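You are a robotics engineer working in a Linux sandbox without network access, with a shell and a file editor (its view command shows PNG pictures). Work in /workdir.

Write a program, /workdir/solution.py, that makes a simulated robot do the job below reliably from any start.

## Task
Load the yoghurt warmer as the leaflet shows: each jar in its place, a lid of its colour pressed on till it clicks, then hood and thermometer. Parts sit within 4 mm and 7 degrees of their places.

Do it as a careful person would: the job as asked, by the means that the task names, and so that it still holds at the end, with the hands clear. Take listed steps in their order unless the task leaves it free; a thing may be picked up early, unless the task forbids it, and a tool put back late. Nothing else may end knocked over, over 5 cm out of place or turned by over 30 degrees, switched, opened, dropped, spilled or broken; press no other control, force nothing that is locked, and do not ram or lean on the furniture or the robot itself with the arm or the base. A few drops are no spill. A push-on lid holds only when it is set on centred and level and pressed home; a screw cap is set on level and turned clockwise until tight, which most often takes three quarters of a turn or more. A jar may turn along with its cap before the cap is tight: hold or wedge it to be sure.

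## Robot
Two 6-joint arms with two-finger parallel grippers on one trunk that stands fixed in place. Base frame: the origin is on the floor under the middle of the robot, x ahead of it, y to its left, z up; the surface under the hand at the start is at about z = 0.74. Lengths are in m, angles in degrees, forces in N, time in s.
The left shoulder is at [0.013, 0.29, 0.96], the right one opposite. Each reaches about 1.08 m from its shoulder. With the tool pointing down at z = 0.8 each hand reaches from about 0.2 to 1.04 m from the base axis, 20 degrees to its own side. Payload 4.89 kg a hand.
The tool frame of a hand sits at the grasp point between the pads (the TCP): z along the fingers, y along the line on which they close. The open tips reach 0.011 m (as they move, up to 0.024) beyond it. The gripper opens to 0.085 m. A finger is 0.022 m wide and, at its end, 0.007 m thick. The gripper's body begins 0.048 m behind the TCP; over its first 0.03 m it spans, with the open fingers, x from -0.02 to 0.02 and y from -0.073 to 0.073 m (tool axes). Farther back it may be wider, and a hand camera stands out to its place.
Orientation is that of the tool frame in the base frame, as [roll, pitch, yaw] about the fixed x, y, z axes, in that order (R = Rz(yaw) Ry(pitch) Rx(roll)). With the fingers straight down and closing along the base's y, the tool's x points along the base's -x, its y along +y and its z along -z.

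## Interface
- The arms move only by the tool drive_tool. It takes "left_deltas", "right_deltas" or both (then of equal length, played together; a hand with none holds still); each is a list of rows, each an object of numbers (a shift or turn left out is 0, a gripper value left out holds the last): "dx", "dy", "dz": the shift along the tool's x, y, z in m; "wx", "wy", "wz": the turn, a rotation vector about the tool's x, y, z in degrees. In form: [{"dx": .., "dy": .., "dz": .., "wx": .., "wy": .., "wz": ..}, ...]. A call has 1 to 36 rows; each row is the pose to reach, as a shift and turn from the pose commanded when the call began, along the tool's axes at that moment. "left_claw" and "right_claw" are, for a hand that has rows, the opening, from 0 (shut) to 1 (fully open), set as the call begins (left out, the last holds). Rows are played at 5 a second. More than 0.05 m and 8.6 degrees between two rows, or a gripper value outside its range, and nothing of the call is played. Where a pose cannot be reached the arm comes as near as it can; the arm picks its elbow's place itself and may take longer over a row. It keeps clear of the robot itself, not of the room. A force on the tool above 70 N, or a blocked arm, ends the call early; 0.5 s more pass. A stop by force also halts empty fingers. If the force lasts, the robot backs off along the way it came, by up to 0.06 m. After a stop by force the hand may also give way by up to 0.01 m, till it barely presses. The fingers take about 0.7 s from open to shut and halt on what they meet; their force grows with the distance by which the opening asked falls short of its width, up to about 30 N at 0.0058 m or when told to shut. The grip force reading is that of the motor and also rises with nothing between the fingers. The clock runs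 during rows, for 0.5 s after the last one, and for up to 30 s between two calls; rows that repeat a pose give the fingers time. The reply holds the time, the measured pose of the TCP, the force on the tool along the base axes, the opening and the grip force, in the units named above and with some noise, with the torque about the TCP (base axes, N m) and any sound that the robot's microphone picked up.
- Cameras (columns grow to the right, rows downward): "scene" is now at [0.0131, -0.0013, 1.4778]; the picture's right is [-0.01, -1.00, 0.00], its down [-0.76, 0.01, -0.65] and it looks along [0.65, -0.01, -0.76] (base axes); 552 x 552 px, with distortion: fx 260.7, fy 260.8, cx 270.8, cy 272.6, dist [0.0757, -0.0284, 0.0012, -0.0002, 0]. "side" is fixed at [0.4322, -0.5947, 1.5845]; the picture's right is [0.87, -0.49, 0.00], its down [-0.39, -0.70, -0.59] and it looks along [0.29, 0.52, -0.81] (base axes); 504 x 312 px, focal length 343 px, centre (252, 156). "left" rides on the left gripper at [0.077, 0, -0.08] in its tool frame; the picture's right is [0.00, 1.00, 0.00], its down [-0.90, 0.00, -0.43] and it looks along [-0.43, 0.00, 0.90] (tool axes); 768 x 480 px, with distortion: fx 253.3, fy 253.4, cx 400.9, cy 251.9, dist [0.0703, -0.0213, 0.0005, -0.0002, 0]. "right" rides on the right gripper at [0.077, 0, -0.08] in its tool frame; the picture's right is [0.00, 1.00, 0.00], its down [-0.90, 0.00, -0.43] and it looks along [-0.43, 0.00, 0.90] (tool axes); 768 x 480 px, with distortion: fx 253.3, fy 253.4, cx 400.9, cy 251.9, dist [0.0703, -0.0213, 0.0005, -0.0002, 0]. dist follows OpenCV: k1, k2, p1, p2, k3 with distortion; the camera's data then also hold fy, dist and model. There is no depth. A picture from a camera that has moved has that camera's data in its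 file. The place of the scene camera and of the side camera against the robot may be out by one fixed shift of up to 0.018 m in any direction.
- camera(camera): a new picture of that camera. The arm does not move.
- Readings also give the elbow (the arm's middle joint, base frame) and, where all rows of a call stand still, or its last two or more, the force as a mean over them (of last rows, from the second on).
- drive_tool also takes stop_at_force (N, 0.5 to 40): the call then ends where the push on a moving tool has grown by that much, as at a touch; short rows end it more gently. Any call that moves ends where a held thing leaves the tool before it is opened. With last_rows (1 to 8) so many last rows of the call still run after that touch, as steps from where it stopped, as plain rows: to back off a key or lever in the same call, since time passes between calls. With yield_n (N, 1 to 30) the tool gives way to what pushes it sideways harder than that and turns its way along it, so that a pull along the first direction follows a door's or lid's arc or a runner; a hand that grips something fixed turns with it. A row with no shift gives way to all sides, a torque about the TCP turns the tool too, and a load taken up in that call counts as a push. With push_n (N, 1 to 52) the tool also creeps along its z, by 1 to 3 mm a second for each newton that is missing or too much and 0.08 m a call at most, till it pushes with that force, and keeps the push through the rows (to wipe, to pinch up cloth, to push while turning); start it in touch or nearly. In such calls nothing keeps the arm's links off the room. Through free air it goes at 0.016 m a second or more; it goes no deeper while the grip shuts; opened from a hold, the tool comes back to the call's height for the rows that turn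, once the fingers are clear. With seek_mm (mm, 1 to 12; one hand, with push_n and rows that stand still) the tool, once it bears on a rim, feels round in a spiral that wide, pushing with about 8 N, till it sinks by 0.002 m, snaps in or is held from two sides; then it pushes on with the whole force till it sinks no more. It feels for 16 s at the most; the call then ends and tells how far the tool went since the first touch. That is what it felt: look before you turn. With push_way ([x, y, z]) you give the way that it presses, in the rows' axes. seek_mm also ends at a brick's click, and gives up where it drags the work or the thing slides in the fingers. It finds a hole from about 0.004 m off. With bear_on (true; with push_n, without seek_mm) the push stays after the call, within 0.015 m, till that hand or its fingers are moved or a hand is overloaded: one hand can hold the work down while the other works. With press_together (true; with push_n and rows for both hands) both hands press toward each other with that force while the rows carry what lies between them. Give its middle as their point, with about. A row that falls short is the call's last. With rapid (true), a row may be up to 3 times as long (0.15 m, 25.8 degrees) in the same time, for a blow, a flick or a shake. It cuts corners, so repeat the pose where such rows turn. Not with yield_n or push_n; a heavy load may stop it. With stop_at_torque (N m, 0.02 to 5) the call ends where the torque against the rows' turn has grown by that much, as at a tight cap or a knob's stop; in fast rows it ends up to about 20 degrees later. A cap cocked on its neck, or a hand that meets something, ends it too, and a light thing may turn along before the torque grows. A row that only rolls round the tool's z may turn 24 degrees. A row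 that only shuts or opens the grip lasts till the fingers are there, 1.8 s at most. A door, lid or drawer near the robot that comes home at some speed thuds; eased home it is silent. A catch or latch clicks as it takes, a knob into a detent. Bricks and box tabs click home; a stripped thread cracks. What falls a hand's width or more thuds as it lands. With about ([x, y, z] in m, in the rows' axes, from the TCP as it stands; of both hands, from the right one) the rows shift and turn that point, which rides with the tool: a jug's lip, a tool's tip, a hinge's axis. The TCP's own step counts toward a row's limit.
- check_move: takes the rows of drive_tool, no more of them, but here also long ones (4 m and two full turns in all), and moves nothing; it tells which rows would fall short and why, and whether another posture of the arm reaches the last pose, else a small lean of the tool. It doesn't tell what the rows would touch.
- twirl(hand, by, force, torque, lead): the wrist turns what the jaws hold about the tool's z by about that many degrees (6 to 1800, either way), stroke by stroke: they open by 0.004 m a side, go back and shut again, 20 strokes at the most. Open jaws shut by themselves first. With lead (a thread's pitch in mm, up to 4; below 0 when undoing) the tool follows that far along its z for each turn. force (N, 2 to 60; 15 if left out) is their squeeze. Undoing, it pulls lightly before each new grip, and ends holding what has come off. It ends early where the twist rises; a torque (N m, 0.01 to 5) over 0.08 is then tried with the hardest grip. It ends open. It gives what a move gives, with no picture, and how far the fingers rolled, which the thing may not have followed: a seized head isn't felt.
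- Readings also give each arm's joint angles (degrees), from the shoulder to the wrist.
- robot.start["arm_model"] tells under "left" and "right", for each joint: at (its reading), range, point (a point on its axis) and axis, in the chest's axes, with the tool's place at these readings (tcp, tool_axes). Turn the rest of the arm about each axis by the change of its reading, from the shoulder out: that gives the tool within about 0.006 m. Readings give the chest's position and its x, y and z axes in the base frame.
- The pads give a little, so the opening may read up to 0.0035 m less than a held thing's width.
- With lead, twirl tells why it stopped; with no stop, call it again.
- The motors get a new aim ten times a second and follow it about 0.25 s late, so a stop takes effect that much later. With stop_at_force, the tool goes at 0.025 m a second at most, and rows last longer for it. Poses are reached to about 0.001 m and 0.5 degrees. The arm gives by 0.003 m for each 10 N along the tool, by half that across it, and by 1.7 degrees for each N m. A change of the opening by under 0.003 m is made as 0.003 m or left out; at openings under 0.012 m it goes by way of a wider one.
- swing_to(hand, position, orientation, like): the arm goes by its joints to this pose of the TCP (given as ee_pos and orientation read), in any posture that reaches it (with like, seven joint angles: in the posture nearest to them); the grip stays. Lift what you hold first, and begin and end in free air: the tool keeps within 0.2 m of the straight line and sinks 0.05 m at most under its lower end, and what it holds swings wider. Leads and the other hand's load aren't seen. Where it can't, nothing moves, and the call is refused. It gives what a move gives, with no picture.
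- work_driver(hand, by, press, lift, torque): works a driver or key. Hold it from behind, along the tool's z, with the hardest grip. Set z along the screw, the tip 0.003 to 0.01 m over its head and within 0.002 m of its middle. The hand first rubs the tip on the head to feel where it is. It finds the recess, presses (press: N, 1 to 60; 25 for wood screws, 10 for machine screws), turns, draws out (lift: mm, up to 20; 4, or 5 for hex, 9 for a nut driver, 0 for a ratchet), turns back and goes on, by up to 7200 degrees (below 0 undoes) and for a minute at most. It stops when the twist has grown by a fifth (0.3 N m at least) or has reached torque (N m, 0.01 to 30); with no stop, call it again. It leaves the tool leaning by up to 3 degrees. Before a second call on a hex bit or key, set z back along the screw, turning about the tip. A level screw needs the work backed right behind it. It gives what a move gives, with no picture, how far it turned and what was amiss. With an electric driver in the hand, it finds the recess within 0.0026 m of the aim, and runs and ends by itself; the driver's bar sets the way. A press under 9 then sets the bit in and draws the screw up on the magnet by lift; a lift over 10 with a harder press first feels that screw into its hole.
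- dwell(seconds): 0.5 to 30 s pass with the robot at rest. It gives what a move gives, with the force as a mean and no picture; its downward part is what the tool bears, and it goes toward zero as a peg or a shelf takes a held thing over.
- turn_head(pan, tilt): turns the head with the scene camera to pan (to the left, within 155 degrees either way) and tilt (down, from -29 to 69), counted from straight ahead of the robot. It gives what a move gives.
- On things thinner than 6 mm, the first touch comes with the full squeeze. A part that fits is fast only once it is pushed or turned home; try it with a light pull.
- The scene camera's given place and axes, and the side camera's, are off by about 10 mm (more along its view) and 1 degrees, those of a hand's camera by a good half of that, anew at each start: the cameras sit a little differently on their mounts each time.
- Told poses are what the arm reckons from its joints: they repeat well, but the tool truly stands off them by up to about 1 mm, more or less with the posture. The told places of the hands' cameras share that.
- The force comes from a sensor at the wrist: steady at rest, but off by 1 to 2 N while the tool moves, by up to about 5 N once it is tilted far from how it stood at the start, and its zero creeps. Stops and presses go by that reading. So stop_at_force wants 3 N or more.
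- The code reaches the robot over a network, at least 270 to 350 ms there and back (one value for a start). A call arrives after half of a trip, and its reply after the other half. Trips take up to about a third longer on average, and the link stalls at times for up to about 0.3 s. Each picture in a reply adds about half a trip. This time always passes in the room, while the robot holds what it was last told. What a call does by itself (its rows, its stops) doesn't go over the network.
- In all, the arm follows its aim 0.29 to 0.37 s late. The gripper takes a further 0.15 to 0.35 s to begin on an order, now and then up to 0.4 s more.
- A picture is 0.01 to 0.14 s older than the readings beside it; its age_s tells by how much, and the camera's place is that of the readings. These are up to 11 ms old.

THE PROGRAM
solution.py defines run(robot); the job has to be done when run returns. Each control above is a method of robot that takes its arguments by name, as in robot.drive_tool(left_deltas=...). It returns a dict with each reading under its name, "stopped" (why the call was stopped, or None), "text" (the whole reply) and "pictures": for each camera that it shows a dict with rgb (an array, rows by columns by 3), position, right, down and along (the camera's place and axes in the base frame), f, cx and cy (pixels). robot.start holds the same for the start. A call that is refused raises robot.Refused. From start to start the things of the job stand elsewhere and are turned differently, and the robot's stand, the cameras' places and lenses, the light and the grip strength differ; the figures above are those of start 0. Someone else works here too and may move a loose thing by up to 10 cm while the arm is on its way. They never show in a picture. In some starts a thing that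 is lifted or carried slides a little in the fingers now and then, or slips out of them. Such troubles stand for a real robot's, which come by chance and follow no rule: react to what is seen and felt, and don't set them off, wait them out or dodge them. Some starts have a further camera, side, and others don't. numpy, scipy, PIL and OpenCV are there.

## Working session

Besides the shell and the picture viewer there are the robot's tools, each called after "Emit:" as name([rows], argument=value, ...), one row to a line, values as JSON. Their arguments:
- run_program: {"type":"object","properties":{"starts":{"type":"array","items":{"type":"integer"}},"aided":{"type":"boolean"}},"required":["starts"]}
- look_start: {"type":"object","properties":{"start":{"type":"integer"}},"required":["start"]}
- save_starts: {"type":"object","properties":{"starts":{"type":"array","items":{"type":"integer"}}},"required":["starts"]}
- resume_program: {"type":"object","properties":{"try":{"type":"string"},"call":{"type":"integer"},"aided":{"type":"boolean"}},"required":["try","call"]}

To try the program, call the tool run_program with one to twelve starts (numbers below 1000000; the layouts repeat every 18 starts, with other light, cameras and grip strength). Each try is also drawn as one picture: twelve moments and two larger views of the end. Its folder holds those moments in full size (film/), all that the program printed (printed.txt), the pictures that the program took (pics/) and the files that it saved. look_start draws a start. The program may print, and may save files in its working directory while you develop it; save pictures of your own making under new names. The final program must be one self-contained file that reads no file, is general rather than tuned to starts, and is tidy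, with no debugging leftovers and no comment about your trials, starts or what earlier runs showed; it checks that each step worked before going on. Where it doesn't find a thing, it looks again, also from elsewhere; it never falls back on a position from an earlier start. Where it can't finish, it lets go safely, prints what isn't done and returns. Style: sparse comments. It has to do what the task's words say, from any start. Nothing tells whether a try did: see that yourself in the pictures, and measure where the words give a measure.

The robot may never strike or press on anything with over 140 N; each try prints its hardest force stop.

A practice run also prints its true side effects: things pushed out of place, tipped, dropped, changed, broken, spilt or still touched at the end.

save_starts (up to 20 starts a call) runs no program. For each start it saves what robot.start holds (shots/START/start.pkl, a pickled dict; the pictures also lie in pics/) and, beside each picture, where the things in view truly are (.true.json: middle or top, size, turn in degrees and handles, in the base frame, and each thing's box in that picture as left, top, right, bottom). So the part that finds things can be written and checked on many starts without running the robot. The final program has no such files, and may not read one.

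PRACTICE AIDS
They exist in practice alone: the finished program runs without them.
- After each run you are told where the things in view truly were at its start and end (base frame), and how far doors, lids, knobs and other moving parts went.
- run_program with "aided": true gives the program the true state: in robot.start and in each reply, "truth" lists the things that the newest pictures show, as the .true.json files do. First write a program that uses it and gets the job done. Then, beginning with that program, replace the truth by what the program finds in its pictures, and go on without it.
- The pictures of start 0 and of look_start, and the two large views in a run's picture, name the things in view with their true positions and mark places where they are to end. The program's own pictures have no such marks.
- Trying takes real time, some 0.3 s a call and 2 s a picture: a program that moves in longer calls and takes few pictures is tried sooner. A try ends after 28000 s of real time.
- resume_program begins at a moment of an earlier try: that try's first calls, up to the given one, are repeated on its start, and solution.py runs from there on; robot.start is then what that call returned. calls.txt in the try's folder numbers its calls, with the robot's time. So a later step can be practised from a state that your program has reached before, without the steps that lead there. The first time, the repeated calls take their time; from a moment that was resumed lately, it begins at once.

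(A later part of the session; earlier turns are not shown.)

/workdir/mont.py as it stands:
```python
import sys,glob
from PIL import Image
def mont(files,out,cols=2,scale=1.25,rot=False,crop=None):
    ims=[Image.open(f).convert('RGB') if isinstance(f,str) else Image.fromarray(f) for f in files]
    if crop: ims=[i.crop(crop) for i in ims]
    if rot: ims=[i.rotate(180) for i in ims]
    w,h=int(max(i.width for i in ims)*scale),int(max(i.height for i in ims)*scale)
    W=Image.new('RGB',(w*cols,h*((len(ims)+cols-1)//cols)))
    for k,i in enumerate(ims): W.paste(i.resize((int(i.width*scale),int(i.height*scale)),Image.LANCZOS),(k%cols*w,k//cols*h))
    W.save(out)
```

Emit:
run_program(starts=[18,19,20,21,22,23,24,25,26,27,28,29], aided=true)

```text
start 18: the program ran to its end; ended at 94 s after 56 calls; force stops 0; side effects: none; picture: runs/005_start18/film.png
truly, at the start (base frame, m): yoghurt warmer middle [0.749, 0.014, 0.765], turned -3.0 degrees; jar rack middle [0.839, 0.419, 0.769], turned -179.0 degrees; plain yoghurt jar middle [0.971, -0.198, 0.769], turned 114.0 degrees; plain yoghurt jar middle [0.664, -0.272, 0.769], turned 151.0 degrees; pandan yoghurt jar middle [0.659, -0.437, 0.769], turned -24.0 degrees; pandan yoghurt jar middle [0.754, 0.169, 0.769], turned 2.0 degrees; taro yoghurt jar middle [0.887, -0.306, 0.769], turned -162.0 degrees; taro yoghurt jar middle [0.783, -0.254, 0.769], turned 163.0 degrees; warmer hood middle [0.608, 0.332, 0.771], turned -90.0 degrees; dial thermometer middle [0.641, -0.138, 0.758], turned -28.0 degrees; jar lid middle [0.55, -0.077, 0.746], turned -88.0 degrees; jar lid middle [0.839, -0.399, 0.746], turned -132.0 degrees; jar lid middle [0.727, -0.131, 0.746], turned 29.0 degrees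; jar lid middle [0.549, -0.238, 0.746], turned -95.0 degrees; jar lid middle [0.817, -0.153, 0.746], turned 36.0 degrees; jar lid middle [0.726, -0.355, 0.746], turned 166.0 degrees
truly, at the end (base frame, m): yoghurt warmer middle [0.749, 0.014, 0.765], turned -3.0 degrees; jar rack middle [0.839, 0.419, 0.769], turned -179.0 degrees; plain yoghurt jar middle [0.971, -0.198, 0.769], turned 114.0 degrees; plain yoghurt jar middle [0.664, -0.272, 0.769], turned 151.0 degrees; pandan yoghurt jar middle [0.659, -0.437, 0.769], turned -24.0 degrees; pandan yoghurt jar middle [0.754, 0.169, 0.769], turned 2.0 degrees; taro yoghurt jar middle [0.887, -0.306, 0.769], turned -162.0 degrees; taro yoghurt jar middle [0.783, -0.254, 0.769], turned 163.0 degrees; warmer hood middle [0.608, 0.332, 0.771], turned -90.0 degrees; dial thermometer middle [0.641, -0.138, 0.758], turned -28.0 degrees; jar lid middle [0.55, -0.077, 0.746], turned -88.0 degrees; jar lid middle [0.839, -0.399, 0.746], turned -132.0 degrees; jar lid middle [0.727, -0.131, 0.746], turned 29.0 degrees; jar lid middle [0.549, -0.238, 0.746], turned -95.0 degrees; jar lid middle [0.817, -0.153, 0.746], turned 36.0 degrees; jar lid middle [0.726, -0.355, 0.746], turned 166.0 degrees

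start 19: the program ran to its end; ended at 98 s after 56 calls; force stops 0; side effects: none; picture: runs/005_start19/film.png
truly, at the start (base frame, m): yoghurt warmer middle [0.662, 0.182, 0.765], turned -90.0 degrees; jar rack middle [0.71, 0.463, 0.769], turned -90.0 degrees; plain yoghurt jar middle [0.574, -0.294, 0.769], turned 135.0 degrees; plain yoghurt jar middle [0.577, -0.017, 0.769], turned -95.0 degrees; pandan yoghurt jar middle [0.662, -0.12, 0.769], turned -174.0 degrees; pandan yoghurt jar middle [0.697, -0.005, 0.769], turned 166.0 degrees; taro yoghurt jar middle [0.661, -0.274, 0.769], turned 82.0 degrees; taro yoghurt jar middle [0.907, -0.166, 0.769], turned 53.0 degrees; warmer hood middle [0.516, 0.473, 0.771], turned 101.0 degrees; dial thermometer middle [0.434, 0.185, 0.758], turned -24.0 degrees; jar lid middle [0.814, -0.099, 0.746], turned 29.0 degrees; jar lid middle [0.573, -0.142, 0.746], turned -110.0 degrees; jar lid middle [0.498, 0.051, 0.746], turned -24.0 degrees; jar lid middle [0.489, -0.29, 0.746], turned -95.0 degrees; jar lid middle [0.468, -0.07, 0.746], turned -54.0 degrees; jar lid middle [0.486, -0.179, 0.746], turned -25.0 degrees
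truly, at the end (base frame, m): yoghurt warmer middle [0.662, 0.182, 0.765], turned -90.0 degrees; jar rack middle [0.71, 0.463, 0.769], turned -90.0 degrees; plain yoghurt jar middle [0.574, -0.294, 0.769], turned 135.0 degrees; plain yoghurt jar middle [0.577, -0.017, 0.769], turned -95.0 degrees; pandan yoghurt jar middle [0.662, -0.12, 0.769], turned -174.0 degrees; pandan yoghurt jar middle [0.697, -0.005, 0.769], turned 166.0 degrees; taro yoghurt jar middle [0.661, -0.274, 0.769], turned 82.0 degrees; taro yoghurt jar middle [0.907, -0.166, 0.769], turned 53.0 degrees; warmer hood middle [0.516, 0.473, 0.771], turned 101.0 degrees; dial thermometer middle [0.434, 0.185, 0.758], turned -24.0 degrees; jar lid middle [0.814, -0.099, 0.746], turned 29.0 degrees; jar lid middle [0.573, -0.142, 0.746], turned -110.0 degrees; jar lid middle [0.498, 0.051, 0.746], turned -24.0 degrees; jar lid middle [0.489, -0.29, 0.746], turned -95.0 degrees; jar lid middle [0.468, -0.07, 0.746], turned -54.0 degrees; jar lid middle [0.486, -0.179, 0.746], turned -25.0 degrees

start 20: the program ran to its end; ended at 97 s after 56 calls; force stops 0; side effects: none; picture: runs/005_start20/film.png
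truly, at the start (base frame, m): yoghurt warmer middle [0.715, 0.13, 0.765], turned -79.0 degrees; jar rack middle [0.756, 0.4, 0.769], turned -89.0 degrees; plain yoghurt jar middle [0.613, -0.289, 0.769], turned -33.0 degrees; plain yoghurt jar middle [0.712, -0.076, 0.769], turned -118.0 degrees; pandan yoghurt jar middle [0.969, -0.07, 0.769], turned 2.0 degrees; pandan yoghurt jar middle [0.852, -0.076, 0.769], turned -159.0 degrees; taro yoghurt jar middle [0.956, -0.239, 0.769], turned 117.0 degrees; taro yoghurt jar middle [0.803, -0.209, 0.769], turned -1.0 degrees; warmer hood middle [0.566, 0.433, 0.771], turned -98.0 degrees; dial thermometer middle [0.537, 0.257, 0.758], turned -179.0 degrees; jar lid middle [0.524, 0.034, 0.746], turned 133.0 degrees; jar lid middle [0.769, -0.296, 0.746], turned -90.0 degrees; jar lid middle [0.513, -0.056, 0.746], turned 34.0 degrees; jar lid middle [0.585, -0.373, 0.746], turned 99.0 degrees; jar lid middle [0.514, -0.189, 0.746], turned 21.0 degrees; jar lid middle [0.656, -0.178, 0.746], turned -94.0 degrees
truly, at the end (base frame, m): yoghurt warmer middle [0.715, 0.13, 0.765], turned -79.0 degrees; jar rack middle [0.756, 0.4, 0.769], turned -89.0 degrees; plain yoghurt jar middle [0.613, -0.289, 0.769], turned -33.0 degrees; plain yoghurt jar middle [0.712, -0.076, 0.769], turned -118.0 degrees; pandan yoghurt jar middle [0.969, -0.07, 0.769], turned 2.0 degrees; pandan yoghurt jar middle [0.852, -0.076, 0.769], turned -159.0 degrees; taro yoghurt jar middle [0.956, -0.239, 0.769], turned 117.0 degrees; taro yoghurt jar middle [0.803, -0.209, 0.769], turned -1.0 degrees; warmer hood middle [0.566, 0.433, 0.771], turned -98.0 degrees; dial thermometer middle [0.537, 0.257, 0.758], turned -179.0 degrees; jar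 lid middle [0.524, 0.034, 0.746], turned 133.0 degrees; jar lid middle [0.769, -0.296, 0.746], turned -90.0 degrees; jar lid middle [0.513, -0.056, 0.746], turned 34.0 degrees; jar lid middle [0.585, -0.373, 0.746], turned 99.0 degrees; jar lid middle [0.514, -0.189, 0.746], turned 21.0 degrees; jar lid middle [0.656, -0.178, 0.746], turned -94.0 degrees

start 21: the program ran to its end; ended at 97 s after 56 calls; force stops 0; side effects: none; picture: runs/005_start21/film.png
truly, at the start (base frame, m): yoghurt warmer middle [0.742, 0.283, 0.765], turned 89.0 degrees; jar rack middle [0.828, 0.587, 0.769], turned -95.0 degrees; plain yoghurt jar middle [0.843, -0.078, 0.769], turned -125.0 degrees; plain yoghurt jar middle [0.716, 0.042, 0.769], turned -15.0 degrees; pandan yoghurt jar middle [0.81, -0.199, 0.769], turned -25.0 degrees; pandan yoghurt jar middle [0.631, 0.089, 0.769], turned 82.0 degrees; taro yoghurt jar middle [0.609, -0.155, 0.769], turned 118.0 degrees; taro yoghurt jar middle [0.742, -0.048, 0.769], turned -55.0 degrees; warmer hood middle [0.63, 0.542, 0.771], turned -88.0 degrees; dial thermometer middle [0.844, 0.024, 0.758], turned 8.0 degrees; jar lid middle [0.542, 0.033, 0.746], turned -102.0 degrees; jar lid middle [0.72, -0.136, 0.746], turned 56.0 degrees; jar lid middle [0.624, -0.036, 0.746], turned 82.0 degrees; jar lid middle [0.547, -0.06, 0.746], turned 88.0 degrees; jar lid middle [0.56, 0.17, 0.746], turned 19.0 degrees; jar lid middle [0.985, -0.068, 0.746], turned 129.0 degrees
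truly, at the end (base frame, m): yoghurt warmer middle [0.742, 0.283, 0.765], turned 89.0 degrees; jar rack middle [0.828, 0.587, 0.769], turned -95.0 degrees; plain yoghurt jar middle [0.843, -0.078, 0.769], turned -125.0 degrees; plain yoghurt jar middle [0.716, 0.042, 0.769], turned -15.0 degrees; pandan yoghurt jar middle [0.81, -0.199, 0.769], turned -25.0 degrees; pandan yoghurt jar middle [0.631, 0.089, 0.769], turned 82.0 degrees; taro yoghurt jar middle [0.609, -0.155, 0.769], turned 118.0 degrees; taro yoghurt jar middle [0.742, -0.048, 0.769], turned -55.0 degrees; warmer hood middle [0.63, 0.542, 0.771], turned -88.0 degrees; dial thermometer middle [0.844, 0.024, 0.758], turned 8.0 degrees; jar lid middle [0.542, 0.033, 0.746], turned -102.0 degrees; jar lid middle [0.72, -0.136, 0.746], turned 56.0 degrees; jar lid middle [0.624, -0.036, 0.746], turned 82.0 degrees; jar lid middle [0.547, -0.06, 0.746], turned 88.0 degrees; jar lid middle [0.56, 0.17, 0.746], turned 19.0 degrees; jar lid middle [0.985, -0.068, 0.746], turned 129.0 degrees

start 22: the program ran to its end; ended at 96 s after 56 calls; force stops 0; side effects: none; picture: runs/005_start22/film.png
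truly, at the start (base frame, m): yoghurt warmer middle [0.798, 0.217, 0.765], turned 97.0 degrees; jar rack middle [0.812, 0.522, 0.769], turned 76.0 degrees; plain yoghurt jar middle [0.874, -0.087, 0.769], turned 111.0 degrees; plain yoghurt jar middle [0.563, 0.134, 0.769], turned 148.0 degrees; pandan yoghurt jar middle [0.95, -0.188, 0.769], turned 99.0 degrees; pandan yoghurt jar middle [0.65, 0.114, 0.769], turned -51.0 degrees; taro yoghurt jar middle [0.647, -0.142, 0.769], turned -120.0 degrees; taro yoghurt jar middle [0.765, -0.231, 0.769], turned -32.0 degrees; warmer hood middle [0.607, 0.456, 0.771], turned -90.0 degrees; dial thermometer middle [0.559, 0.257, 0.758], turned -5.0 degrees; jar lid middle [0.557, -0.08, 0.746], turned -60.0 degrees; jar lid middle [0.661, 0.025, 0.746], turned 162.0 degrees; jar lid middle [0.862, 0.036, 0.746], turned 168.0 degrees; jar lid middle [0.595, -0.275, 0.746], turned 11.0 degrees; jar lid middle [0.562, 0.02, 0.746], turned -86.0 degrees; jar lid middle [0.759, 0.005, 0.746], turned -165.0 degrees
truly, at the end (base frame, m): yoghurt warmer middle [0.798, 0.217, 0.765], turned 97.0 degrees; jar rack middle [0.812, 0.522, 0.769], turned 76.0 degrees; plain yoghurt jar middle [0.874, -0.087, 0.769], turned 111.0 degrees; plain yoghurt jar middle [0.563, 0.134, 0.769], turned 148.0 degrees; pandan yoghurt jar middle [0.95, -0.188, 0.769], turned 99.0 degrees; pandan yoghurt jar middle [0.65, 0.114, 0.769], turned -51.0 degrees; taro yoghurt jar middle [0.647, -0.142, 0.769], turned -120.0 degrees; taro yoghurt jar middle [0.765, -0.231, 0.769], turned -32.0 degrees; warmer hood middle [0.607, 0.456, 0.771], turned -90.0 degrees; dial thermometer middle [0.559, 0.257, 0.758], turned -5.0 degrees; jar lid middle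 [0.557, -0.08, 0.746], turned -60.0 degrees; jar lid middle [0.661, 0.025, 0.746], turned 162.0 degrees; jar lid middle [0.862, 0.036, 0.746], turned 168.0 degrees; jar lid middle [0.595, -0.275, 0.746], turned 11.0 degrees; jar lid middle [0.562, 0.02, 0.746], turned -86.0 degrees; jar lid middle [0.759, 0.005, 0.746], turned -165.0 degrees

start 23: the program ran to its end; ended at 100 s after 56 calls; force stops 0; side effects: none; picture: runs/005_start23/film.png
truly, at the start (base frame, m): yoghurt warmer middle [0.761, 0.115, 0.765], turned -93.0 degrees; jar rack middle [0.807, 0.414, 0.769], turned -105.0 degrees; plain yoghurt jar middle [0.576, -0.205, 0.769], turned -1.0 degrees; plain yoghurt jar middle [0.657, -0.08, 0.769], turned -49.0 degrees; pandan yoghurt jar middle [0.971, -0.258, 0.769], turned -124.0 degrees; pandan yoghurt jar middle [0.889, -0.075, 0.769], turned 115.0 degrees; taro yoghurt jar middle [0.994, -0.103, 0.769], turned 23.0 degrees; taro yoghurt jar middle [0.776, -0.351, 0.769], turned 105.0 degrees; warmer hood middle [0.609, 0.441, 0.771], turned -92.0 degrees; dial thermometer middle [0.567, 0.065, 0.758], turned 91.0 degrees; jar lid middle [0.532, -0.004, 0.746], turned 104.0 degrees; jar lid middle [0.611, -0.331, 0.746], turned 10.0 degrees; jar lid middle [0.555, -0.099, 0.746], turned 54.0 degrees; jar lid middle [0.811, -0.164, 0.746], turned -160.0 degrees; jar lid middle [0.622, 0.001, 0.746], turned 96.0 degrees; jar lid middle [0.714, -0.202, 0.746], turned 71.0 degrees
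truly, at the end (base frame, m): yoghurt warmer middle [0.761, 0.115, 0.765], turned -93.0 degrees; jar rack middle [0.807, 0.414, 0.769], turned -105.0 degrees; plain yoghurt jar middle [0.576, -0.205, 0.769], turned -1.0 degrees; plain yoghurt jar middle [0.657, -0.08, 0.769], turned -49.0 degrees; pandan yoghurt jar middle [0.971, -0.258, 0.769], turned -124.0 degrees; pandan yoghurt jar middle [0.889, -0.075, 0.769], turned 115.0 degrees; taro yoghurt jar middle [0.994, -0.103, 0.769], turned 23.0 degrees; taro yoghurt jar middle [0.776, -0.351, 0.769], turned 105.0 degrees; warmer hood middle [0.609, 0.441, 0.771], turned -92.0 degrees; dial thermometer middle [0.567, 0.065, 0.758], turned 91.0 degrees; jar lid middle [0.532, -0.004, 0.746], turned 104.0 degrees; jar lid middle [0.611, -0.331, 0.746], turned 10.0 degrees; jar lid middle [0.555, -0.099, 0.746], turned 54.0 degrees; jar lid middle [0.811, -0.164, 0.746], turned -160.0 degrees; jar lid middle [0.622, 0.001, 0.746], turned 96.0 degrees; jar lid middle [0.714, -0.202, 0.746], turned 71.0 degrees

start 24: the program ran to its end; ended at 105 s after 56 calls; force stops 0; side effects: none; picture: runs/005_start24/film.png
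truly, at the start (base frame, m): yoghurt warmer middle [0.838, 0.126, 0.765], turned -4.0 degrees; jar rack middle [1.04, 0.402, 0.769], turned -4.0 degrees; plain yoghurt jar middle [1.078, -0.259, 0.769], turned 166.0 degrees; plain yoghurt jar middle [0.774, -0.03, 0.769], turned -108.0 degrees; pandan yoghurt jar middle [0.674, -0.293, 0.769], turned 71.0 degrees; pandan yoghurt jar middle [0.915, -0.147, 0.769], turned -64.0 degrees; taro yoghurt jar middle [0.982, -0.307, 0.769], turned -146.0 degrees; taro yoghurt jar middle [0.795, -0.157, 0.769], turned -111.0 degrees; warmer hood middle [0.722, 0.345, 0.771], turned -90.0 degrees; dial thermometer middle [0.896, -0.029, 0.758], turned -126.0 degrees; jar lid middle [0.692, -0.206, 0.746], turned 23.0 degrees; jar lid middle [0.833, -0.25, 0.746], turned -99.0 degrees; jar lid middle [0.693, -0.404, 0.746], turned 142.0 degrees; jar lid middle [0.835, -0.421, 0.746], turned 44.0 degrees; jar lid middle [0.674, -0.112, 0.746], turned -171.0 degrees; jar lid middle [0.682, -0.028, 0.746], turned -150.0 degrees
truly, at the end (base frame, m): yoghurt warmer middle [0.838, 0.126, 0.765], turned -4.0 degrees; jar rack middle [1.04, 0.402, 0.769], turned -4.0 degrees; plain yoghurt jar middle [1.078, -0.259, 0.769], turned 166.0 degrees; plain yoghurt jar middle [0.774, -0.03, 0.769], turned -108.0 degrees; pandan yoghurt jar middle [0.674, -0.293, 0.769], turned 71.0 degrees; pandan yoghurt jar middle [0.915, -0.147, 0.769], turned -64.0 degrees; taro yoghurt jar middle [0.982, -0.307, 0.769], turned -146.0 degrees; taro yoghurt jar middle [0.795, -0.157, 0.769], turned -111.0 degrees; warmer hood middle [0.722, 0.345, 0.771], turned -90.0 degrees; dial thermometer middle [0.896, -0.029, 0.758], turned -126.0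 degrees; jar lid middle [0.692, -0.206, 0.746], turned 23.0 degrees; jar lid middle [0.833, -0.25, 0.746], turned -99.0 degrees; jar lid middle [0.693, -0.404, 0.746], turned 142.0 degrees; jar lid middle [0.835, -0.421, 0.746], turned 44.0 degrees; jar lid middle [0.674, -0.112, 0.746], turned -171.0 degrees; jar lid middle [0.682, -0.028, 0.746], turned -150.0 degrees

start 25: the program ran to its end; ended at 99 s after 56 calls; force stops 0; side effects: none; picture: runs/005_start25/film.png
truly, at the start (base frame, m): yoghurt warmer middle [0.68, 0.092, 0.765], turned -82.0 degrees; jar rack middle [0.696, 0.352, 0.769], turned -90.0 degrees; plain yoghurt jar middle [0.732, -0.323, 0.769], turned 61.0 degrees; plain yoghurt jar middle [0.734, -0.209, 0.769], turned -78.0 degrees; pandan yoghurt jar middle [0.645, -0.378, 0.769], turned -66.0 degrees; pandan yoghurt jar middle [0.718, -0.089, 0.769], turned 178.0 degrees; taro yoghurt jar middle [0.6, -0.102, 0.769], turned 175.0 degrees; taro yoghurt jar middle [0.631, -0.173, 0.769], turned 96.0 degrees; warmer hood middle [0.506, 0.391, 0.771], turned -93.0 degrees; dial thermometer middle [0.499, 0.227, 0.758], turned 70.0 degrees; jar lid middle [0.507, 0.019, 0.746], turned 19.0 degrees; jar lid middle [0.575, -0.251, 0.746], turned -89.0 degrees; jar lid middle [0.504, -0.356, 0.746], turned 168.0 degrees; jar lid middle [0.47, -0.267, 0.746], turned -106.0 degrees; jar lid middle [0.52, -0.091, 0.746], turned -87.0 degrees; jar lid middle [0.504, -0.173, 0.746], turned 164.0 degrees
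truly, at the end (base frame, m): yoghurt warmer middle [0.68, 0.092, 0.765], turned -82.0 degrees; jar rack middle [0.696, 0.352, 0.769], turned -90.0 degrees; plain yoghurt jar middle [0.732, -0.323, 0.769], turned 61.0 degrees; plain yoghurt jar middle [0.734, -0.209, 0.769], turned -78.0 degrees; pandan yoghurt jar middle [0.645, -0.378, 0.769], turned -66.0 degrees; pandan yoghurt jar middle [0.718, -0.089, 0.769], turned 178.0 degrees; taro yoghurt jar middle [0.6, -0.102, 0.769], turned 175.0 degrees; taro yoghurt jar middle [0.631, -0.173, 0.769], turned 96.0 degrees; warmer hood middle [0.506, 0.391, 0.771], turned -93.0 degrees; dial thermometer middle [0.499, 0.227, 0.758], turned 70.0 degrees; jar lid middle [0.507, 0.019, 0.746], turned 19.0 degrees; jar lid middle [0.575, -0.251, 0.746], turned -89.0 degrees; jar lid middle [0.504, -0.356, 0.746], turned 168.0 degrees; jar lid middle [0.47, -0.267, 0.746], turned -106.0 degrees; jar lid middle [0.52, -0.091, 0.746], turned -87.0 degrees; jar lid middle [0.504, -0.173, 0.746], turned 164.0 degrees

start 26: the program ran to its end; ended at 96 s after 56 calls; force stops 0; side effects: none; picture: runs/005_start26/film.png
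truly, at the start (base frame, m): yoghurt warmer middle [0.639, 0.158, 0.765], turned -95.0 degrees; jar rack middle [0.771, 0.457, 0.769], turned -15.0 degrees; plain yoghurt jar middle [0.764, -0.049, 0.769], turned 76.0 degrees; plain yoghurt jar middle [0.451, -0.226, 0.769], turned 178.0 degrees; pandan yoghurt jar middle [0.781, -0.242, 0.769], turned 85.0 degrees; pandan yoghurt jar middle [0.494, 0.037, 0.769], turned -60.0 degrees; taro yoghurt jar middle [0.756, -0.159, 0.769], turned -24.0 degrees; taro yoghurt jar middle [0.662, -0.06, 0.769], turned -78.0 degrees; warmer hood middle [0.491, 0.418, 0.771], turned 88.0 degrees; dial thermometer middle [0.622, -0.175, 0.758], turned 79.0 degrees; jar lid middle [0.451, -0.114, 0.746], turned -16.0 degrees; jar lid middle [0.531, -0.183, 0.746], turned -174.0 degrees; jar lid middle [0.542, -0.077, 0.746], turned -54.0 degrees; jar lid middle [0.693, -0.31, 0.746], turned 17.0 degrees; jar lid middle [0.461, -0.32, 0.746], turned -105.0 degrees; jar lid middle [0.583, -0.299, 0.746], turned -146.0 degrees
truly, at the end (base frame, m): yoghurt warmer middle [0.639, 0.158, 0.765], turned -95.0 degrees; jar rack middle [0.771, 0.457, 0.769], turned -15.0 degrees; plain yoghurt jar middle [0.764, -0.049, 0.769], turned 76.0 degrees; plain yoghurt jar middle [0.451, -0.226, 0.769], turned 178.0 degrees; pandan yoghurt jar middle [0.781, -0.242, 0.769], turned 85.0 degrees; pandan yoghurt jar middle [0.494, 0.037, 0.769], turned -60.0 degrees; taro yoghurt jar middle [0.756, -0.159, 0.769], turned -24.0 degrees; taro yoghurt jar middle [0.662, -0.06, 0.769], turned -78.0 degrees; warmer hood middle [0.491, 0.418, 0.771], turned 88.0 degrees; dial thermometer middle [0.622, -0.175, 0.758], turned 79.0 degrees;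 jar lid middle [0.451, -0.114, 0.746], turned -16.0 degrees; jar lid middle [0.531, -0.183, 0.746], turned -174.0 degrees; jar lid middle [0.542, -0.077, 0.746], turned -54.0 degrees; jar lid middle [0.693, -0.31, 0.746], turned 17.0 degrees; jar lid middle [0.461, -0.32, 0.746], turned -105.0 degrees; jar lid middle [0.583, -0.299, 0.746], turned -146.0 degrees

start 27: the program ran to its end; ended at 97 s after 56 calls; force stops 0; side effects: none; picture: runs/005_start27/film.png
truly, at the start (base frame, m): yoghurt warmer middle [0.67, 0.086, 0.765], turned -98.0 degrees; jar rack middle [0.701, 0.391, 0.769], turned -92.0 degrees; plain yoghurt jar middle [0.784, -0.131, 0.769], turned 87.0 degrees; plain yoghurt jar middle [0.646, -0.283, 0.769], turned 65.0 degrees; pandan yoghurt jar middle [0.494, -0.394, 0.769], turned -179.0 degrees; pandan yoghurt jar middle [0.588, -0.101, 0.769], turned 69.0 degrees; taro yoghurt jar middle [0.832, -0.217, 0.769], turned 9.0 degrees; taro yoghurt jar middle [0.675, -0.175, 0.769], turned -15.0 degrees; warmer hood middle [0.52, 0.363, 0.771], turned -89.0 degrees; dial thermometer middle [0.576, -0.193, 0.758], turned -39.0 degrees; jar lid middle [0.597, -0.414, 0.746], turned 52.0 degrees; jar lid middle [0.552, -0.31, 0.746], turned -84.0 degrees; jar lid middle [0.477, -0.145, 0.746], turned -30.0 degrees; jar lid middle [0.464, -0.255, 0.746], turned -114.0 degrees; jar lid middle [0.472, -0.041, 0.746], turned 136.0 degrees; jar lid middle [0.732, -0.294, 0.746], turned -12.0 degrees
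truly, at the end (base frame, m): yoghurt warmer middle [0.67, 0.086, 0.765], turned -98.0 degrees; jar rack middle [0.701, 0.391, 0.769], turned -92.0 degrees; plain yoghurt jar middle [0.784, -0.131, 0.769], turned 87.0 degrees; plain yoghurt jar middle [0.646, -0.283, 0.769], turned 65.0 degrees; pandan yoghurt jar middle [0.494, -0.394, 0.769], turned -179.0 degrees; pandan yoghurt jar middle [0.588, -0.101, 0.769], turned 69.0 degrees; taro yoghurt jar middle [0.832, -0.217, 0.769], turned 9.0 degrees; taro yoghurt jar middle [0.675, -0.175, 0.769], turned -15.0 degrees; warmer hood middle [0.52, 0.363, 0.771], turned -89.0 degrees; dial thermometer middle [0.576, -0.193, 0.758], turned -39.0 degrees; jar lid middle [0.597, -0.414, 0.746], turned 52.0 degrees; jar lid middle [0.552, -0.31, 0.746], turned -84.0 degrees; jar lid middle [0.477, -0.145, 0.746], turned -30.0 degrees; jar lid middle [0.464, -0.255, 0.746], turned -114.0 degrees; jar lid middle [0.472, -0.041, 0.746], turned 136.0 degrees; jar lid middle [0.732, -0.294, 0.746], turned -12.0 degrees

start 28: the program ran to its end; ended at 98 s after 56 calls; force stops 0; side effects: none; picture: runs/005_start28/film.png
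truly, at the start (base frame, m): yoghurt warmer middle [0.835, 0.167, 0.765], turned -89.0 degrees; jar rack middle [0.87, 0.487, 0.769], turned -82.0 degrees; plain yoghurt jar middle [0.99, -0.1, 0.769], turned 172.0 degrees; plain yoghurt jar middle [0.873, -0.03, 0.769], turned -107.0 degrees; pandan yoghurt jar middle [0.706, -0.266, 0.769], turned -164.0 degrees; pandan yoghurt jar middle [0.826, -0.279, 0.769], turned 155.0 degrees; taro yoghurt jar middle [0.904, -0.117, 0.769], turned 65.0 degrees; taro yoghurt jar middle [0.817, -0.182, 0.769], turned 168.0 degrees; warmer hood middle [0.663, 0.442, 0.771], turned -90.0 degrees; dial thermometer middle [0.646, 0.264, 0.758], turned -79.0 degrees; jar lid middle [0.631, -0.113, 0.746], turned -91.0 degrees; jar lid middle [0.606, -0.189, 0.746], turned -91.0 degrees; jar lid middle [0.75, -0.014, 0.746], turned -3.0 degrees; jar lid middle [0.618, -0.289, 0.746], turned -70.0 degrees; jar lid middle [0.617, 0.069, 0.746], turned 118.0 degrees; jar lid middle [0.706, -0.126, 0.746], turned -91.0 degrees
truly, at the end (base frame, m): yoghurt warmer middle [0.835, 0.167, 0.765], turned -89.0 degrees; jar rack middle [0.87, 0.487, 0.769], turned -82.0 degrees; plain yoghurt jar middle [0.99, -0.1, 0.769], turned 172.0 degrees; plain yoghurt jar middle [0.873, -0.03, 0.769], turned -107.0 degrees; pandan yoghurt jar middle [0.706, -0.266, 0.769], turned -164.0 degrees; pandan yoghurt jar middle [0.826, -0.279, 0.769], turned 155.0 degrees; taro yoghurt jar middle [0.904, -0.117, 0.769], turned 65.0 degrees; taro yoghurt jar middle [0.817, -0.182, 0.769], turned 168.0 degrees; warmer hood middle [0.663, 0.442, 0.771], turned -90.0 degrees; dial thermometer middle [0.646, 0.264, 0.758], turned -79.0 degrees; jar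 lid middle [0.631, -0.113, 0.746], turned -91.0 degrees; jar lid middle [0.606, -0.189, 0.746], turned -91.0 degrees; jar lid middle [0.75, -0.014, 0.746], turned -3.0 degrees; jar lid middle [0.618, -0.289, 0.746], turned -70.0 degrees; jar lid middle [0.617, 0.069, 0.746], turned 118.0 degrees; jar lid middle [0.706, -0.126, 0.746], turned -91.0 degrees

start 29: the program ran to its end; ended at 103 s after 56 calls; force stops 0; side effects: none; picture: runs/005_start29/film.png
truly, at the start (base frame, m): yoghurt warmer middle [0.807, 0.121, 0.765], turned -91.0 degrees; jar rack middle [0.85, 0.387, 0.769], turned -93.0 degrees; plain yoghurt jar middle [0.715, -0.254, 0.769], turned 18.0 degrees; plain yoghurt jar middle [0.671, 0.004, 0.769], turned 3.0 degrees; pandan yoghurt jar middle [0.906, -0.081, 0.769], turned 93.0 degrees; pandan yoghurt jar middle [0.823, -0.088, 0.769], turned 163.0 degrees; taro yoghurt jar middle [0.963, -0.185, 0.769], turned -111.0 degrees; taro yoghurt jar middle [0.809, -0.168, 0.769], turned -71.0 degrees; warmer hood middle [0.666, 0.386, 0.771], turned -84.0 degrees; dial thermometer middle [0.596, 0.068, 0.758], turned -65.0 degrees; jar lid middle [0.684, -0.169, 0.746], turned 139.0 degrees; jar lid middle [0.867, -0.273, 0.746], turned 26.0 degrees; jar lid middle [0.593, -0.164, 0.746], turned 68.0 degrees; jar lid middle [0.625, -0.25, 0.746], turned -90.0 degrees; jar lid middle [0.689, -0.073, 0.746], turned -163.0 degrees; jar lid middle [0.68, -0.405, 0.746], turned -124.0 degrees
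truly, at the end (base frame, m): yoghurt warmer middle [0.807, 0.121, 0.765], turned -91.0 degrees; jar rack middle [0.85, 0.387, 0.769], turned -93.0 degrees; plain yoghurt jar middle [0.715, -0.254, 0.769], turned 18.0 degrees; plain yoghurt jar middle [0.671, 0.004, 0.769], turned 3.0 degrees; pandan yoghurt jar middle [0.906, -0.081, 0.769], turned 93.0 degrees; pandan yoghurt jar middle [0.823, -0.088, 0.769], turned 163.0 degrees; taro yoghurt jar middle [0.963, -0.185, 0.769], turned -111.0 degrees; taro yoghurt jar middle [0.809, -0.168, 0.769], turned -71.0 degrees; warmer hood middle [0.666, 0.386, 0.771], turned -84.0 degrees; dial thermometer middle [0.596, 0.068, 0.758], turned -65.0 degrees; jar lid middle [0.684, -0.169, 0.746], turned 139.0 degrees; jar lid middle [0.867, -0.273, 0.746], turned 26.0 degrees; jar lid middle [0.593, -0.164, 0.746], turned 68.0 degrees; jar lid middle [0.625, -0.25, 0.746], turned -90.0 degrees; jar lid middle [0.689, -0.073, 0.746], turned -163.0 degrees; jar lid middle [0.68, -0.405, 0.746], turned -124.0 degrees
```

Emit:
run_program(starts=[30,31,32,33,34,35,0], aided=true)

```text
start 30: the program ran to its end; ended at 101 s after 56 calls; force stops 0; side effects: none; picture: runs/006_start30/film.png
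truly, at the start (base frame, m): yoghurt warmer middle [0.831, 0.217, 0.765], turned -82.0 degrees; jar rack middle [0.863, 0.506, 0.769], turned -86.0 degrees; plain yoghurt jar middle [0.928, -0.096, 0.769], turned 43.0 degrees; plain yoghurt jar middle [0.612, -0.011, 0.769], turned -39.0 degrees; pandan yoghurt jar middle [0.62, 0.094, 0.769], turned -94.0 degrees; pandan yoghurt jar middle [0.813, 0.022, 0.769], turned -139.0 degrees; taro yoghurt jar middle [1.064, -0.173, 0.769], turned 166.0 degrees; taro yoghurt jar middle [0.81, -0.06, 0.769], turned -77.0 degrees; warmer hood middle [0.677, 0.534, 0.771], turned 89.0 degrees; dial thermometer middle [0.651, 0.171, 0.758], turned 89.0 degrees; jar lid middle [0.682, -0.131, 0.746], turned 145.0 degrees; jar lid middle [0.713, -0.041, 0.746], turned 178.0 degrees; jar lid middle [0.828, -0.154, 0.746], turned -176.0 degrees; jar lid middle [0.69, -0.229, 0.746], turned -58.0 degrees; jar lid middle [0.642, 0.366, 0.746], turned 104.0 degrees; jar lid middle [0.871, -0.244, 0.746], turned -175.0 degrees
truly, at the end (base frame, m): yoghurt warmer middle [0.831, 0.217, 0.765], turned -82.0 degrees; jar rack middle [0.863, 0.506, 0.769], turned -86.0 degrees; plain yoghurt jar middle [0.928, -0.096, 0.769], turned 43.0 degrees; plain yoghurt jar middle [0.612, -0.011, 0.769], turned -39.0 degrees; pandan yoghurt jar middle [0.62, 0.094, 0.769], turned -94.0 degrees; pandan yoghurt jar middle [0.813, 0.022, 0.769], turned -139.0 degrees; taro yoghurt jar middle [1.064, -0.173, 0.769], turned 166.0 degrees; taro yoghurt jar middle [0.81, -0.06, 0.769], turned -77.0 degrees; warmer hood middle [0.677, 0.534, 0.771], turned 89.0 degrees; dial thermometer middle [0.651, 0.171, 0.758], turned 89.0 degrees; jar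 lid middle [0.682, -0.131, 0.746], turned 145.0 degrees; jar lid middle [0.713, -0.041, 0.746], turned 178.0 degrees; jar lid middle [0.828, -0.154, 0.746], turned -176.0 degrees; jar lid middle [0.69, -0.229, 0.746], turned -58.0 degrees; jar lid middle [0.642, 0.366, 0.746], turned 104.0 degrees; jar lid middle [0.871, -0.244, 0.746], turned -175.0 degrees

start 31: the program ran to its end; ended at 99 s after 56 calls; force stops 0; side effects: none; picture: runs/006_start31/film.png
truly, at the start (base frame, m): yoghurt warmer middle [0.679, 0.192, 0.765], turned -94.0 degrees; jar rack middle [0.771, 0.482, 0.769], turned -81.0 degrees; plain yoghurt jar middle [0.734, -0.057, 0.769], turned 28.0 degrees; plain yoghurt jar middle [0.83, 0.131, 0.769], turned -160.0 degrees; pandan yoghurt jar middle [0.649, -0.355, 0.769], turned 97.0 degrees; pandan yoghurt jar middle [1.003, -0.166, 0.769], turned 46.0 degrees; taro yoghurt jar middle [0.745, -0.166, 0.769], turned 104.0 degrees; taro yoghurt jar middle [0.638, -0.109, 0.769], turned 115.0 degrees; warmer hood middle [0.568, 0.522, 0.771], turned 93.0 degrees; dial thermometer middle [0.487, 0.217, 0.758], turned 21.0 degrees; jar lid middle [0.746, -0.28, 0.746], turned 62.0 degrees; jar lid middle [0.541, -0.155, 0.746], turned -81.0 degrees; jar lid middle [0.609, 0.021, 0.746], turned -4.0 degrees; jar lid middle [0.518, -0.027, 0.746], turned 33.0 degrees; jar lid middle [0.515, 0.097, 0.746], turned -151.0 degrees; jar lid middle [0.582, -0.243, 0.746], turned -15.0 degrees
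truly, at the end (base frame, m): yoghurt warmer middle [0.679, 0.192, 0.765], turned -94.0 degrees; jar rack middle [0.771, 0.482, 0.769], turned -81.0 degrees; plain yoghurt jar middle [0.734, -0.057, 0.769], turned 28.0 degrees; plain yoghurt jar middle [0.83, 0.131, 0.769], turned -160.0 degrees; pandan yoghurt jar middle [0.649, -0.355, 0.769], turned 97.0 degrees; pandan yoghurt jar middle [1.003, -0.166, 0.769], turned 46.0 degrees; taro yoghurt jar middle [0.745, -0.166, 0.769], turned 104.0 degrees; taro yoghurt jar middle [0.638, -0.109, 0.769], turned 115.0 degrees; warmer hood middle [0.568, 0.522, 0.771], turned 93.0 degrees; dial thermometer middle [0.487, 0.217, 0.758], turned 21.0 degrees; jar lid middle [0.746, -0.28, 0.746], turned 62.0 degrees; jar lid middle [0.541, -0.155, 0.746], turned -81.0 degrees; jar lid middle [0.609, 0.021, 0.746], turned -4.0 degrees; jar lid middle [0.518, -0.027, 0.746], turned 33.0 degrees; jar lid middle [0.515, 0.097, 0.746], turned -151.0 degrees; jar lid middle [0.582, -0.243, 0.746], turned -15.0 degrees

start 32: the program ran to its end; ended at 102 s after 56 calls; force stops 0; side effects: none; picture: runs/006_start32/film.png
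truly, at the start (base frame, m): yoghurt warmer middle [0.74, 0.12, 0.765], turned -90.0 degrees; jar rack middle [0.812, 0.478, 0.769], turned -101.0 degrees; plain yoghurt jar middle [0.955, -0.336, 0.769], turned 134.0 degrees; plain yoghurt jar middle [0.773, -0.31, 0.769], turned 85.0 degrees; pandan yoghurt jar middle [0.769, -0.062, 0.769], turned 53.0 degrees; pandan yoghurt jar middle [0.906, -0.144, 0.769], turned -131.0 degrees; taro yoghurt jar middle [0.658, -0.117, 0.769], turned -1.0 degrees; taro yoghurt jar middle [0.87, 0.011, 0.769], turned -175.0 degrees; warmer hood middle [0.607, 0.431, 0.771], turned -94.0 degrees; dial thermometer middle [0.86, 0.302, 0.758], turned 10.0 degrees; jar lid middle [0.571, -0.164, 0.746], turned 79.0 degrees; jar lid middle [0.597, -0.252, 0.746], turned -150.0 degrees; jar lid middle [0.589, 0.249, 0.746], turned 38.0 degrees; jar lid middle [0.603, -0.007, 0.746], turned -82.0 degrees; jar lid middle [0.79, -0.19, 0.746], turned -38.0 degrees; jar lid middle [0.669, -0.35, 0.746], turned -27.0 degrees
truly, at the end (base frame, m): yoghurt warmer middle [0.74, 0.12, 0.765], turned -90.0 degrees; jar rack middle [0.812, 0.478, 0.769], turned -101.0 degrees; plain yoghurt jar middle [0.955, -0.336, 0.769], turned 134.0 degrees; plain yoghurt jar middle [0.773, -0.31, 0.769], turned 85.0 degrees; pandan yoghurt jar middle [0.769, -0.062, 0.769], turned 53.0 degrees; pandan yoghurt jar middle [0.906, -0.144, 0.769], turned -131.0 degrees; taro yoghurt jar middle [0.658, -0.117, 0.769], turned -1.0 degrees; taro yoghurt jar middle [0.87, 0.011, 0.769], turned -175.0 degrees; warmer hood middle [0.607, 0.431, 0.771], turned -94.0 degrees; dial thermometer middle [0.86, 0.302, 0.758], turned 10.0 degrees; jar lid middle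 [0.571, -0.164, 0.746], turned 79.0 degrees; jar lid middle [0.597, -0.252, 0.746], turned -150.0 degrees; jar lid middle [0.589, 0.249, 0.746], turned 38.0 degrees; jar lid middle [0.603, -0.007, 0.746], turned -82.0 degrees; jar lid middle [0.79, -0.19, 0.746], turned -38.0 degrees; jar lid middle [0.669, -0.35, 0.746], turned -27.0 degrees

start 33: the program ran to its end; ended at 101 s after 56 calls; force stops 0; side effects: none; picture: runs/006_start33/film.png
truly, at the start (base frame, m): yoghurt warmer middle [0.797, 0.12, 0.765], turned -82.0 degrees; jar rack middle [0.908, 0.428, 0.769], turned -152.0 degrees; plain yoghurt jar middle [0.798, -0.331, 0.769], turned -46.0 degrees; plain yoghurt jar middle [0.93, -0.13, 0.769], turned 149.0 degrees; pandan yoghurt jar middle [0.813, -0.214, 0.769], turned 42.0 degrees; pandan yoghurt jar middle [0.954, -0.333, 0.769], turned 50.0 degrees; taro yoghurt jar middle [0.633, -0.178, 0.769], turned -144.0 degrees; taro yoghurt jar middle [0.631, -0.315, 0.769], turned -9.0 degrees; warmer hood middle [0.656, 0.381, 0.771], turned -88.0 degrees; dial thermometer middle [0.63, 0.221, 0.758], turned -104.0 degrees; jar lid middle [0.606, -0.003, 0.746], turned -109.0 degrees; jar lid middle [0.712, -0.364, 0.746], turned 10.0 degrees; jar lid middle [0.702, -0.087, 0.746], turned -90.0 degrees; jar lid middle [0.817, -0.127, 0.746], turned 113.0 degrees; jar lid middle [0.626, -0.086, 0.746], turned -89.0 degrees; jar lid middle [0.72, -0.168, 0.746], turned -125.0 degrees
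truly, at the end (base frame, m): yoghurt warmer middle [0.797, 0.12, 0.765], turned -82.0 degrees; jar rack middle [0.908, 0.428, 0.769], turned -152.0 degrees; plain yoghurt jar middle [0.798, -0.331, 0.769], turned -46.0 degrees; plain yoghurt jar middle [0.93, -0.13, 0.769], turned 149.0 degrees; pandan yoghurt jar middle [0.813, -0.214, 0.769], turned 42.0 degrees; pandan yoghurt jar middle [0.954, -0.333, 0.769], turned 50.0 degrees; taro yoghurt jar middle [0.633, -0.178, 0.769], turned -144.0 degrees; taro yoghurt jar middle [0.631, -0.315, 0.769], turned -9.0 degrees; warmer hood middle [0.656, 0.381, 0.771], turned -88.0 degrees; dial thermometer middle [0.63, 0.221, 0.758], turned -104.0 degrees; jar lid middle [0.606, -0.003, 0.746], turned -109.0 degrees; jar lid middle [0.712, -0.364, 0.746], turned 10.0 degrees; jar lid middle [0.702, -0.087, 0.746], turned -90.0 degrees; jar lid middle [0.817, -0.127, 0.746], turned 113.0 degrees; jar lid middle [0.626, -0.086, 0.746], turned -89.0 degrees; jar lid middle [0.72, -0.168, 0.746], turned -125.0 degrees

start 34: the program ran to its end; ended at 99 s after 56 calls; force stops 0; side effects: none; picture: runs/006_start34/film.png
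truly, at the start (base frame, m): yoghurt warmer middle [0.777, 0.182, 0.765], turned 92.0 degrees; jar rack middle [0.925, 0.545, 0.769], turned -17.0 degrees; plain yoghurt jar middle [1.031, -0.13, 0.769], turned 14.0 degrees; plain yoghurt jar middle [0.814, -0.102, 0.769], turned 3.0 degrees; pandan yoghurt jar middle [0.74, -0.209, 0.769], turned -76.0 degrees; pandan yoghurt jar middle [0.887, -0.27, 0.769], turned -84.0 degrees; taro yoghurt jar middle [0.637, -0.183, 0.769], turned -90.0 degrees; taro yoghurt jar middle [0.771, -0.012, 0.769], turned -69.0 degrees; warmer hood middle [0.612, 0.456, 0.771], turned -97.0 degrees; dial thermometer middle [0.595, 0.265, 0.758], turned -64.0 degrees; jar lid middle [0.557, -0.14, 0.746], turned -79.0 degrees; jar lid middle [0.797, -0.332, 0.746], turned -27.0 degrees; jar lid middle [0.869, -0.018, 0.746], turned -14.0 degrees; jar lid middle [0.57, -0.269, 0.746], turned -71.0 degrees; jar lid middle [0.69, -0.048, 0.746], turned 174.0 degrees; jar lid middle [0.581, 0.066, 0.746], turned -27.0 degrees
truly, at the end (base frame, m): yoghurt warmer middle [0.777, 0.182, 0.765], turned 92.0 degrees; jar rack middle [0.925, 0.545, 0.769], turned -17.0 degrees; plain yoghurt jar middle [1.031, -0.13, 0.769], turned 14.0 degrees; plain yoghurt jar middle [0.814, -0.102, 0.769], turned 3.0 degrees; pandan yoghurt jar middle [0.74, -0.209, 0.769], turned -76.0 degrees; pandan yoghurt jar middle [0.887, -0.27, 0.769], turned -84.0 degrees; taro yoghurt jar middle [0.637, -0.183, 0.769], turned -90.0 degrees; taro yoghurt jar middle [0.771, -0.012, 0.769], turned -69.0 degrees; warmer hood middle [0.612, 0.456, 0.771], turned -97.0 degrees; dial thermometer middle [0.595, 0.265, 0.758], turned -64.0 degrees; jar lid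 middle [0.557, -0.14, 0.746], turned -79.0 degrees; jar lid middle [0.797, -0.332, 0.746], turned -27.0 degrees; jar lid middle [0.869, -0.018, 0.746], turned -14.0 degrees; jar lid middle [0.57, -0.269, 0.746], turned -71.0 degrees; jar lid middle [0.69, -0.048, 0.746], turned 174.0 degrees; jar lid middle [0.581, 0.066, 0.746], turned -27.0 degrees

start 35: the program ran to its end; ended at 102 s after 56 calls; force stops 0; side effects: none; picture: runs/006_start35/film.png
truly, at the start (base frame, m): yoghurt warmer middle [0.821, 0.086, 0.765], turned -90.0 degrees; jar rack middle [0.982, 0.497, 0.769], turned 55.0 degrees; plain yoghurt jar middle [0.922, -0.175, 0.769], turned -11.0 degrees; plain yoghurt jar middle [0.873, -0.087, 0.769], turned 63.0 degrees; pandan yoghurt jar middle [0.839, -0.326, 0.769], turned -89.0 degrees; pandan yoghurt jar middle [0.821, -0.171, 0.769], turned 59.0 degrees; taro yoghurt jar middle [0.757, -0.342, 0.769], turned 147.0 degrees; taro yoghurt jar middle [1.007, -0.334, 0.769], turned -37.0 degrees; warmer hood middle [0.678, 0.392, 0.771], turned -88.0 degrees; dial thermometer middle [0.689, 0.201, 0.758], turned 177.0 degrees; jar lid middle [0.613, -0.235, 0.746], turned -57.0 degrees; jar lid middle [0.719, -0.249, 0.746], turned -96.0 degrees; jar lid middle [0.636, -0.317, 0.746], turned -4.0 degrees; jar lid middle [0.655, 0.033, 0.746], turned 137.0 degrees; jar lid middle [0.596, -0.141, 0.746], turned -37.0 degrees; jar lid middle [0.71, -0.112, 0.746], turned 40.0 degrees
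truly, at the end (base frame, m): yoghurt warmer middle [0.821, 0.086, 0.765], turned -90.0 degrees; jar rack middle [0.982, 0.497, 0.769], turned 55.0 degrees; plain yoghurt jar middle [0.922, -0.175, 0.769], turned -11.0 degrees; plain yoghurt jar middle [0.873, -0.087, 0.769], turned 63.0 degrees; pandan yoghurt jar middle [0.839, -0.326, 0.769], turned -89.0 degrees; pandan yoghurt jar middle [0.821, -0.171, 0.769], turned 59.0 degrees; taro yoghurt jar middle [0.757, -0.342, 0.769], turned 147.0 degrees; taro yoghurt jar middle [1.007, -0.334, 0.769], turned -37.0 degrees; warmer hood middle [0.678, 0.392, 0.771], turned -88.0 degrees; dial thermometer middle [0.689, 0.201, 0.758], turned 177.0 degrees; jar lid middle [0.613, -0.235, 0.746], turned -57.0 degrees; jar lid middle [0.719, -0.249, 0.746], turned -96.0 degrees; jar lid middle [0.636, -0.317, 0.746], turned -4.0 degrees; jar lid middle [0.655, 0.033, 0.746], turned 137.0 degrees; jar lid middle [0.596, -0.141, 0.746], turned -37.0 degrees; jar lid middle [0.71, -0.112, 0.746], turned 40.0 degrees

start 0: the program ran to its end; ended at 102 s after 56 calls; force stops 0; side effects: none; picture: runs/006_start0/film.png
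truly, at the start (base frame, m): yoghurt warmer middle [0.749, 0.014, 0.765], turned -3.0 degrees; jar rack middle [0.839, 0.419, 0.769], turned -179.0 degrees; plain yoghurt jar middle [0.971, -0.198, 0.769], turned 114.0 degrees; plain yoghurt jar middle [0.664, -0.272, 0.769], turned 151.0 degrees; pandan yoghurt jar middle [0.659, -0.437, 0.769], turned -24.0 degrees; pandan yoghurt jar middle [0.754, 0.169, 0.769], turned 2.0 degrees; taro yoghurt jar middle [0.887, -0.306, 0.769], turned -162.0 degrees; taro yoghurt jar middle [0.783, -0.254, 0.769], turned 163.0 degrees; warmer hood middle [0.608, 0.332, 0.771], turned -90.0 degrees; dial thermometer middle [0.641, -0.138, 0.758], turned -28.0 degrees; jar lid middle [0.55, -0.077, 0.746], turned -88.0 degrees; jar lid middle [0.839, -0.399, 0.746], turned -132.0 degrees; jar lid middle [0.727, -0.131, 0.746], turned 29.0 degrees; jar lid middle [0.549, -0.238, 0.746], turned -95.0 degrees; jar lid middle [0.817, -0.153, 0.746], turned 36.0 degrees; jar lid middle [0.726, -0.355, 0.746], turned 166.0 degrees
truly, at the end (base frame, m): yoghurt warmer middle [0.749, 0.014, 0.765], turned -3.0 degrees; jar rack middle [0.839, 0.419, 0.769], turned -179.0 degrees; plain yoghurt jar middle [0.971, -0.198, 0.769], turned 114.0 degrees; plain yoghurt jar middle [0.664, -0.272, 0.769], turned 151.0 degrees; pandan yoghurt jar middle [0.659, -0.437, 0.769], turned -24.0 degrees; pandan yoghurt jar middle [0.754, 0.169, 0.769], turned 2.0 degrees; taro yoghurt jar middle [0.887, -0.306, 0.769], turned -162.0 degrees; taro yoghurt jar middle [0.783, -0.254, 0.769], turned 163.0 degrees; warmer hood middle [0.608, 0.332, 0.771], turned -90.0 degrees; dial thermometer middle [0.641, -0.138, 0.758], turned -28.0 degrees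; jar lid middle [0.55, -0.077, 0.746], turned -88.0 degrees; jar lid middle [0.839, -0.399, 0.746], turned -132.0 degrees; jar lid middle [0.727, -0.131, 0.746], turned 29.0 degrees; jar lid middle [0.549, -0.238, 0.746], turned -95.0 degrees; jar lid middle [0.817, -0.153, 0.746], turned 36.0 degrees; jar lid middle [0.726, -0.355, 0.746], turned 166.0 degrees
```

```bash
cd /workdir; grep -l 'reach' runs/00[56]*/log.txt; python3 -c "
from mont import *
import pickle,glob
ds=sorted(glob.glob('runs/00[56]_*'))
L=lambda f:list(pickle.load(open(f,'rb'))['pictures'].values())[0]['rgb']
mont([L(f) for f in sorted(glob.glob(ds[6]+'/p*.pkl'))[1:]][:16],'v/a.png',cols=4,scale=0.6)
mont([L(glob.glob(d+'/p*thermo*.pkl')[0]) for d in ds[:18]],'v/b.png',cols=6,scale=1.2,crop=(290,140,510,340))
"
```

```text
(no output)
```

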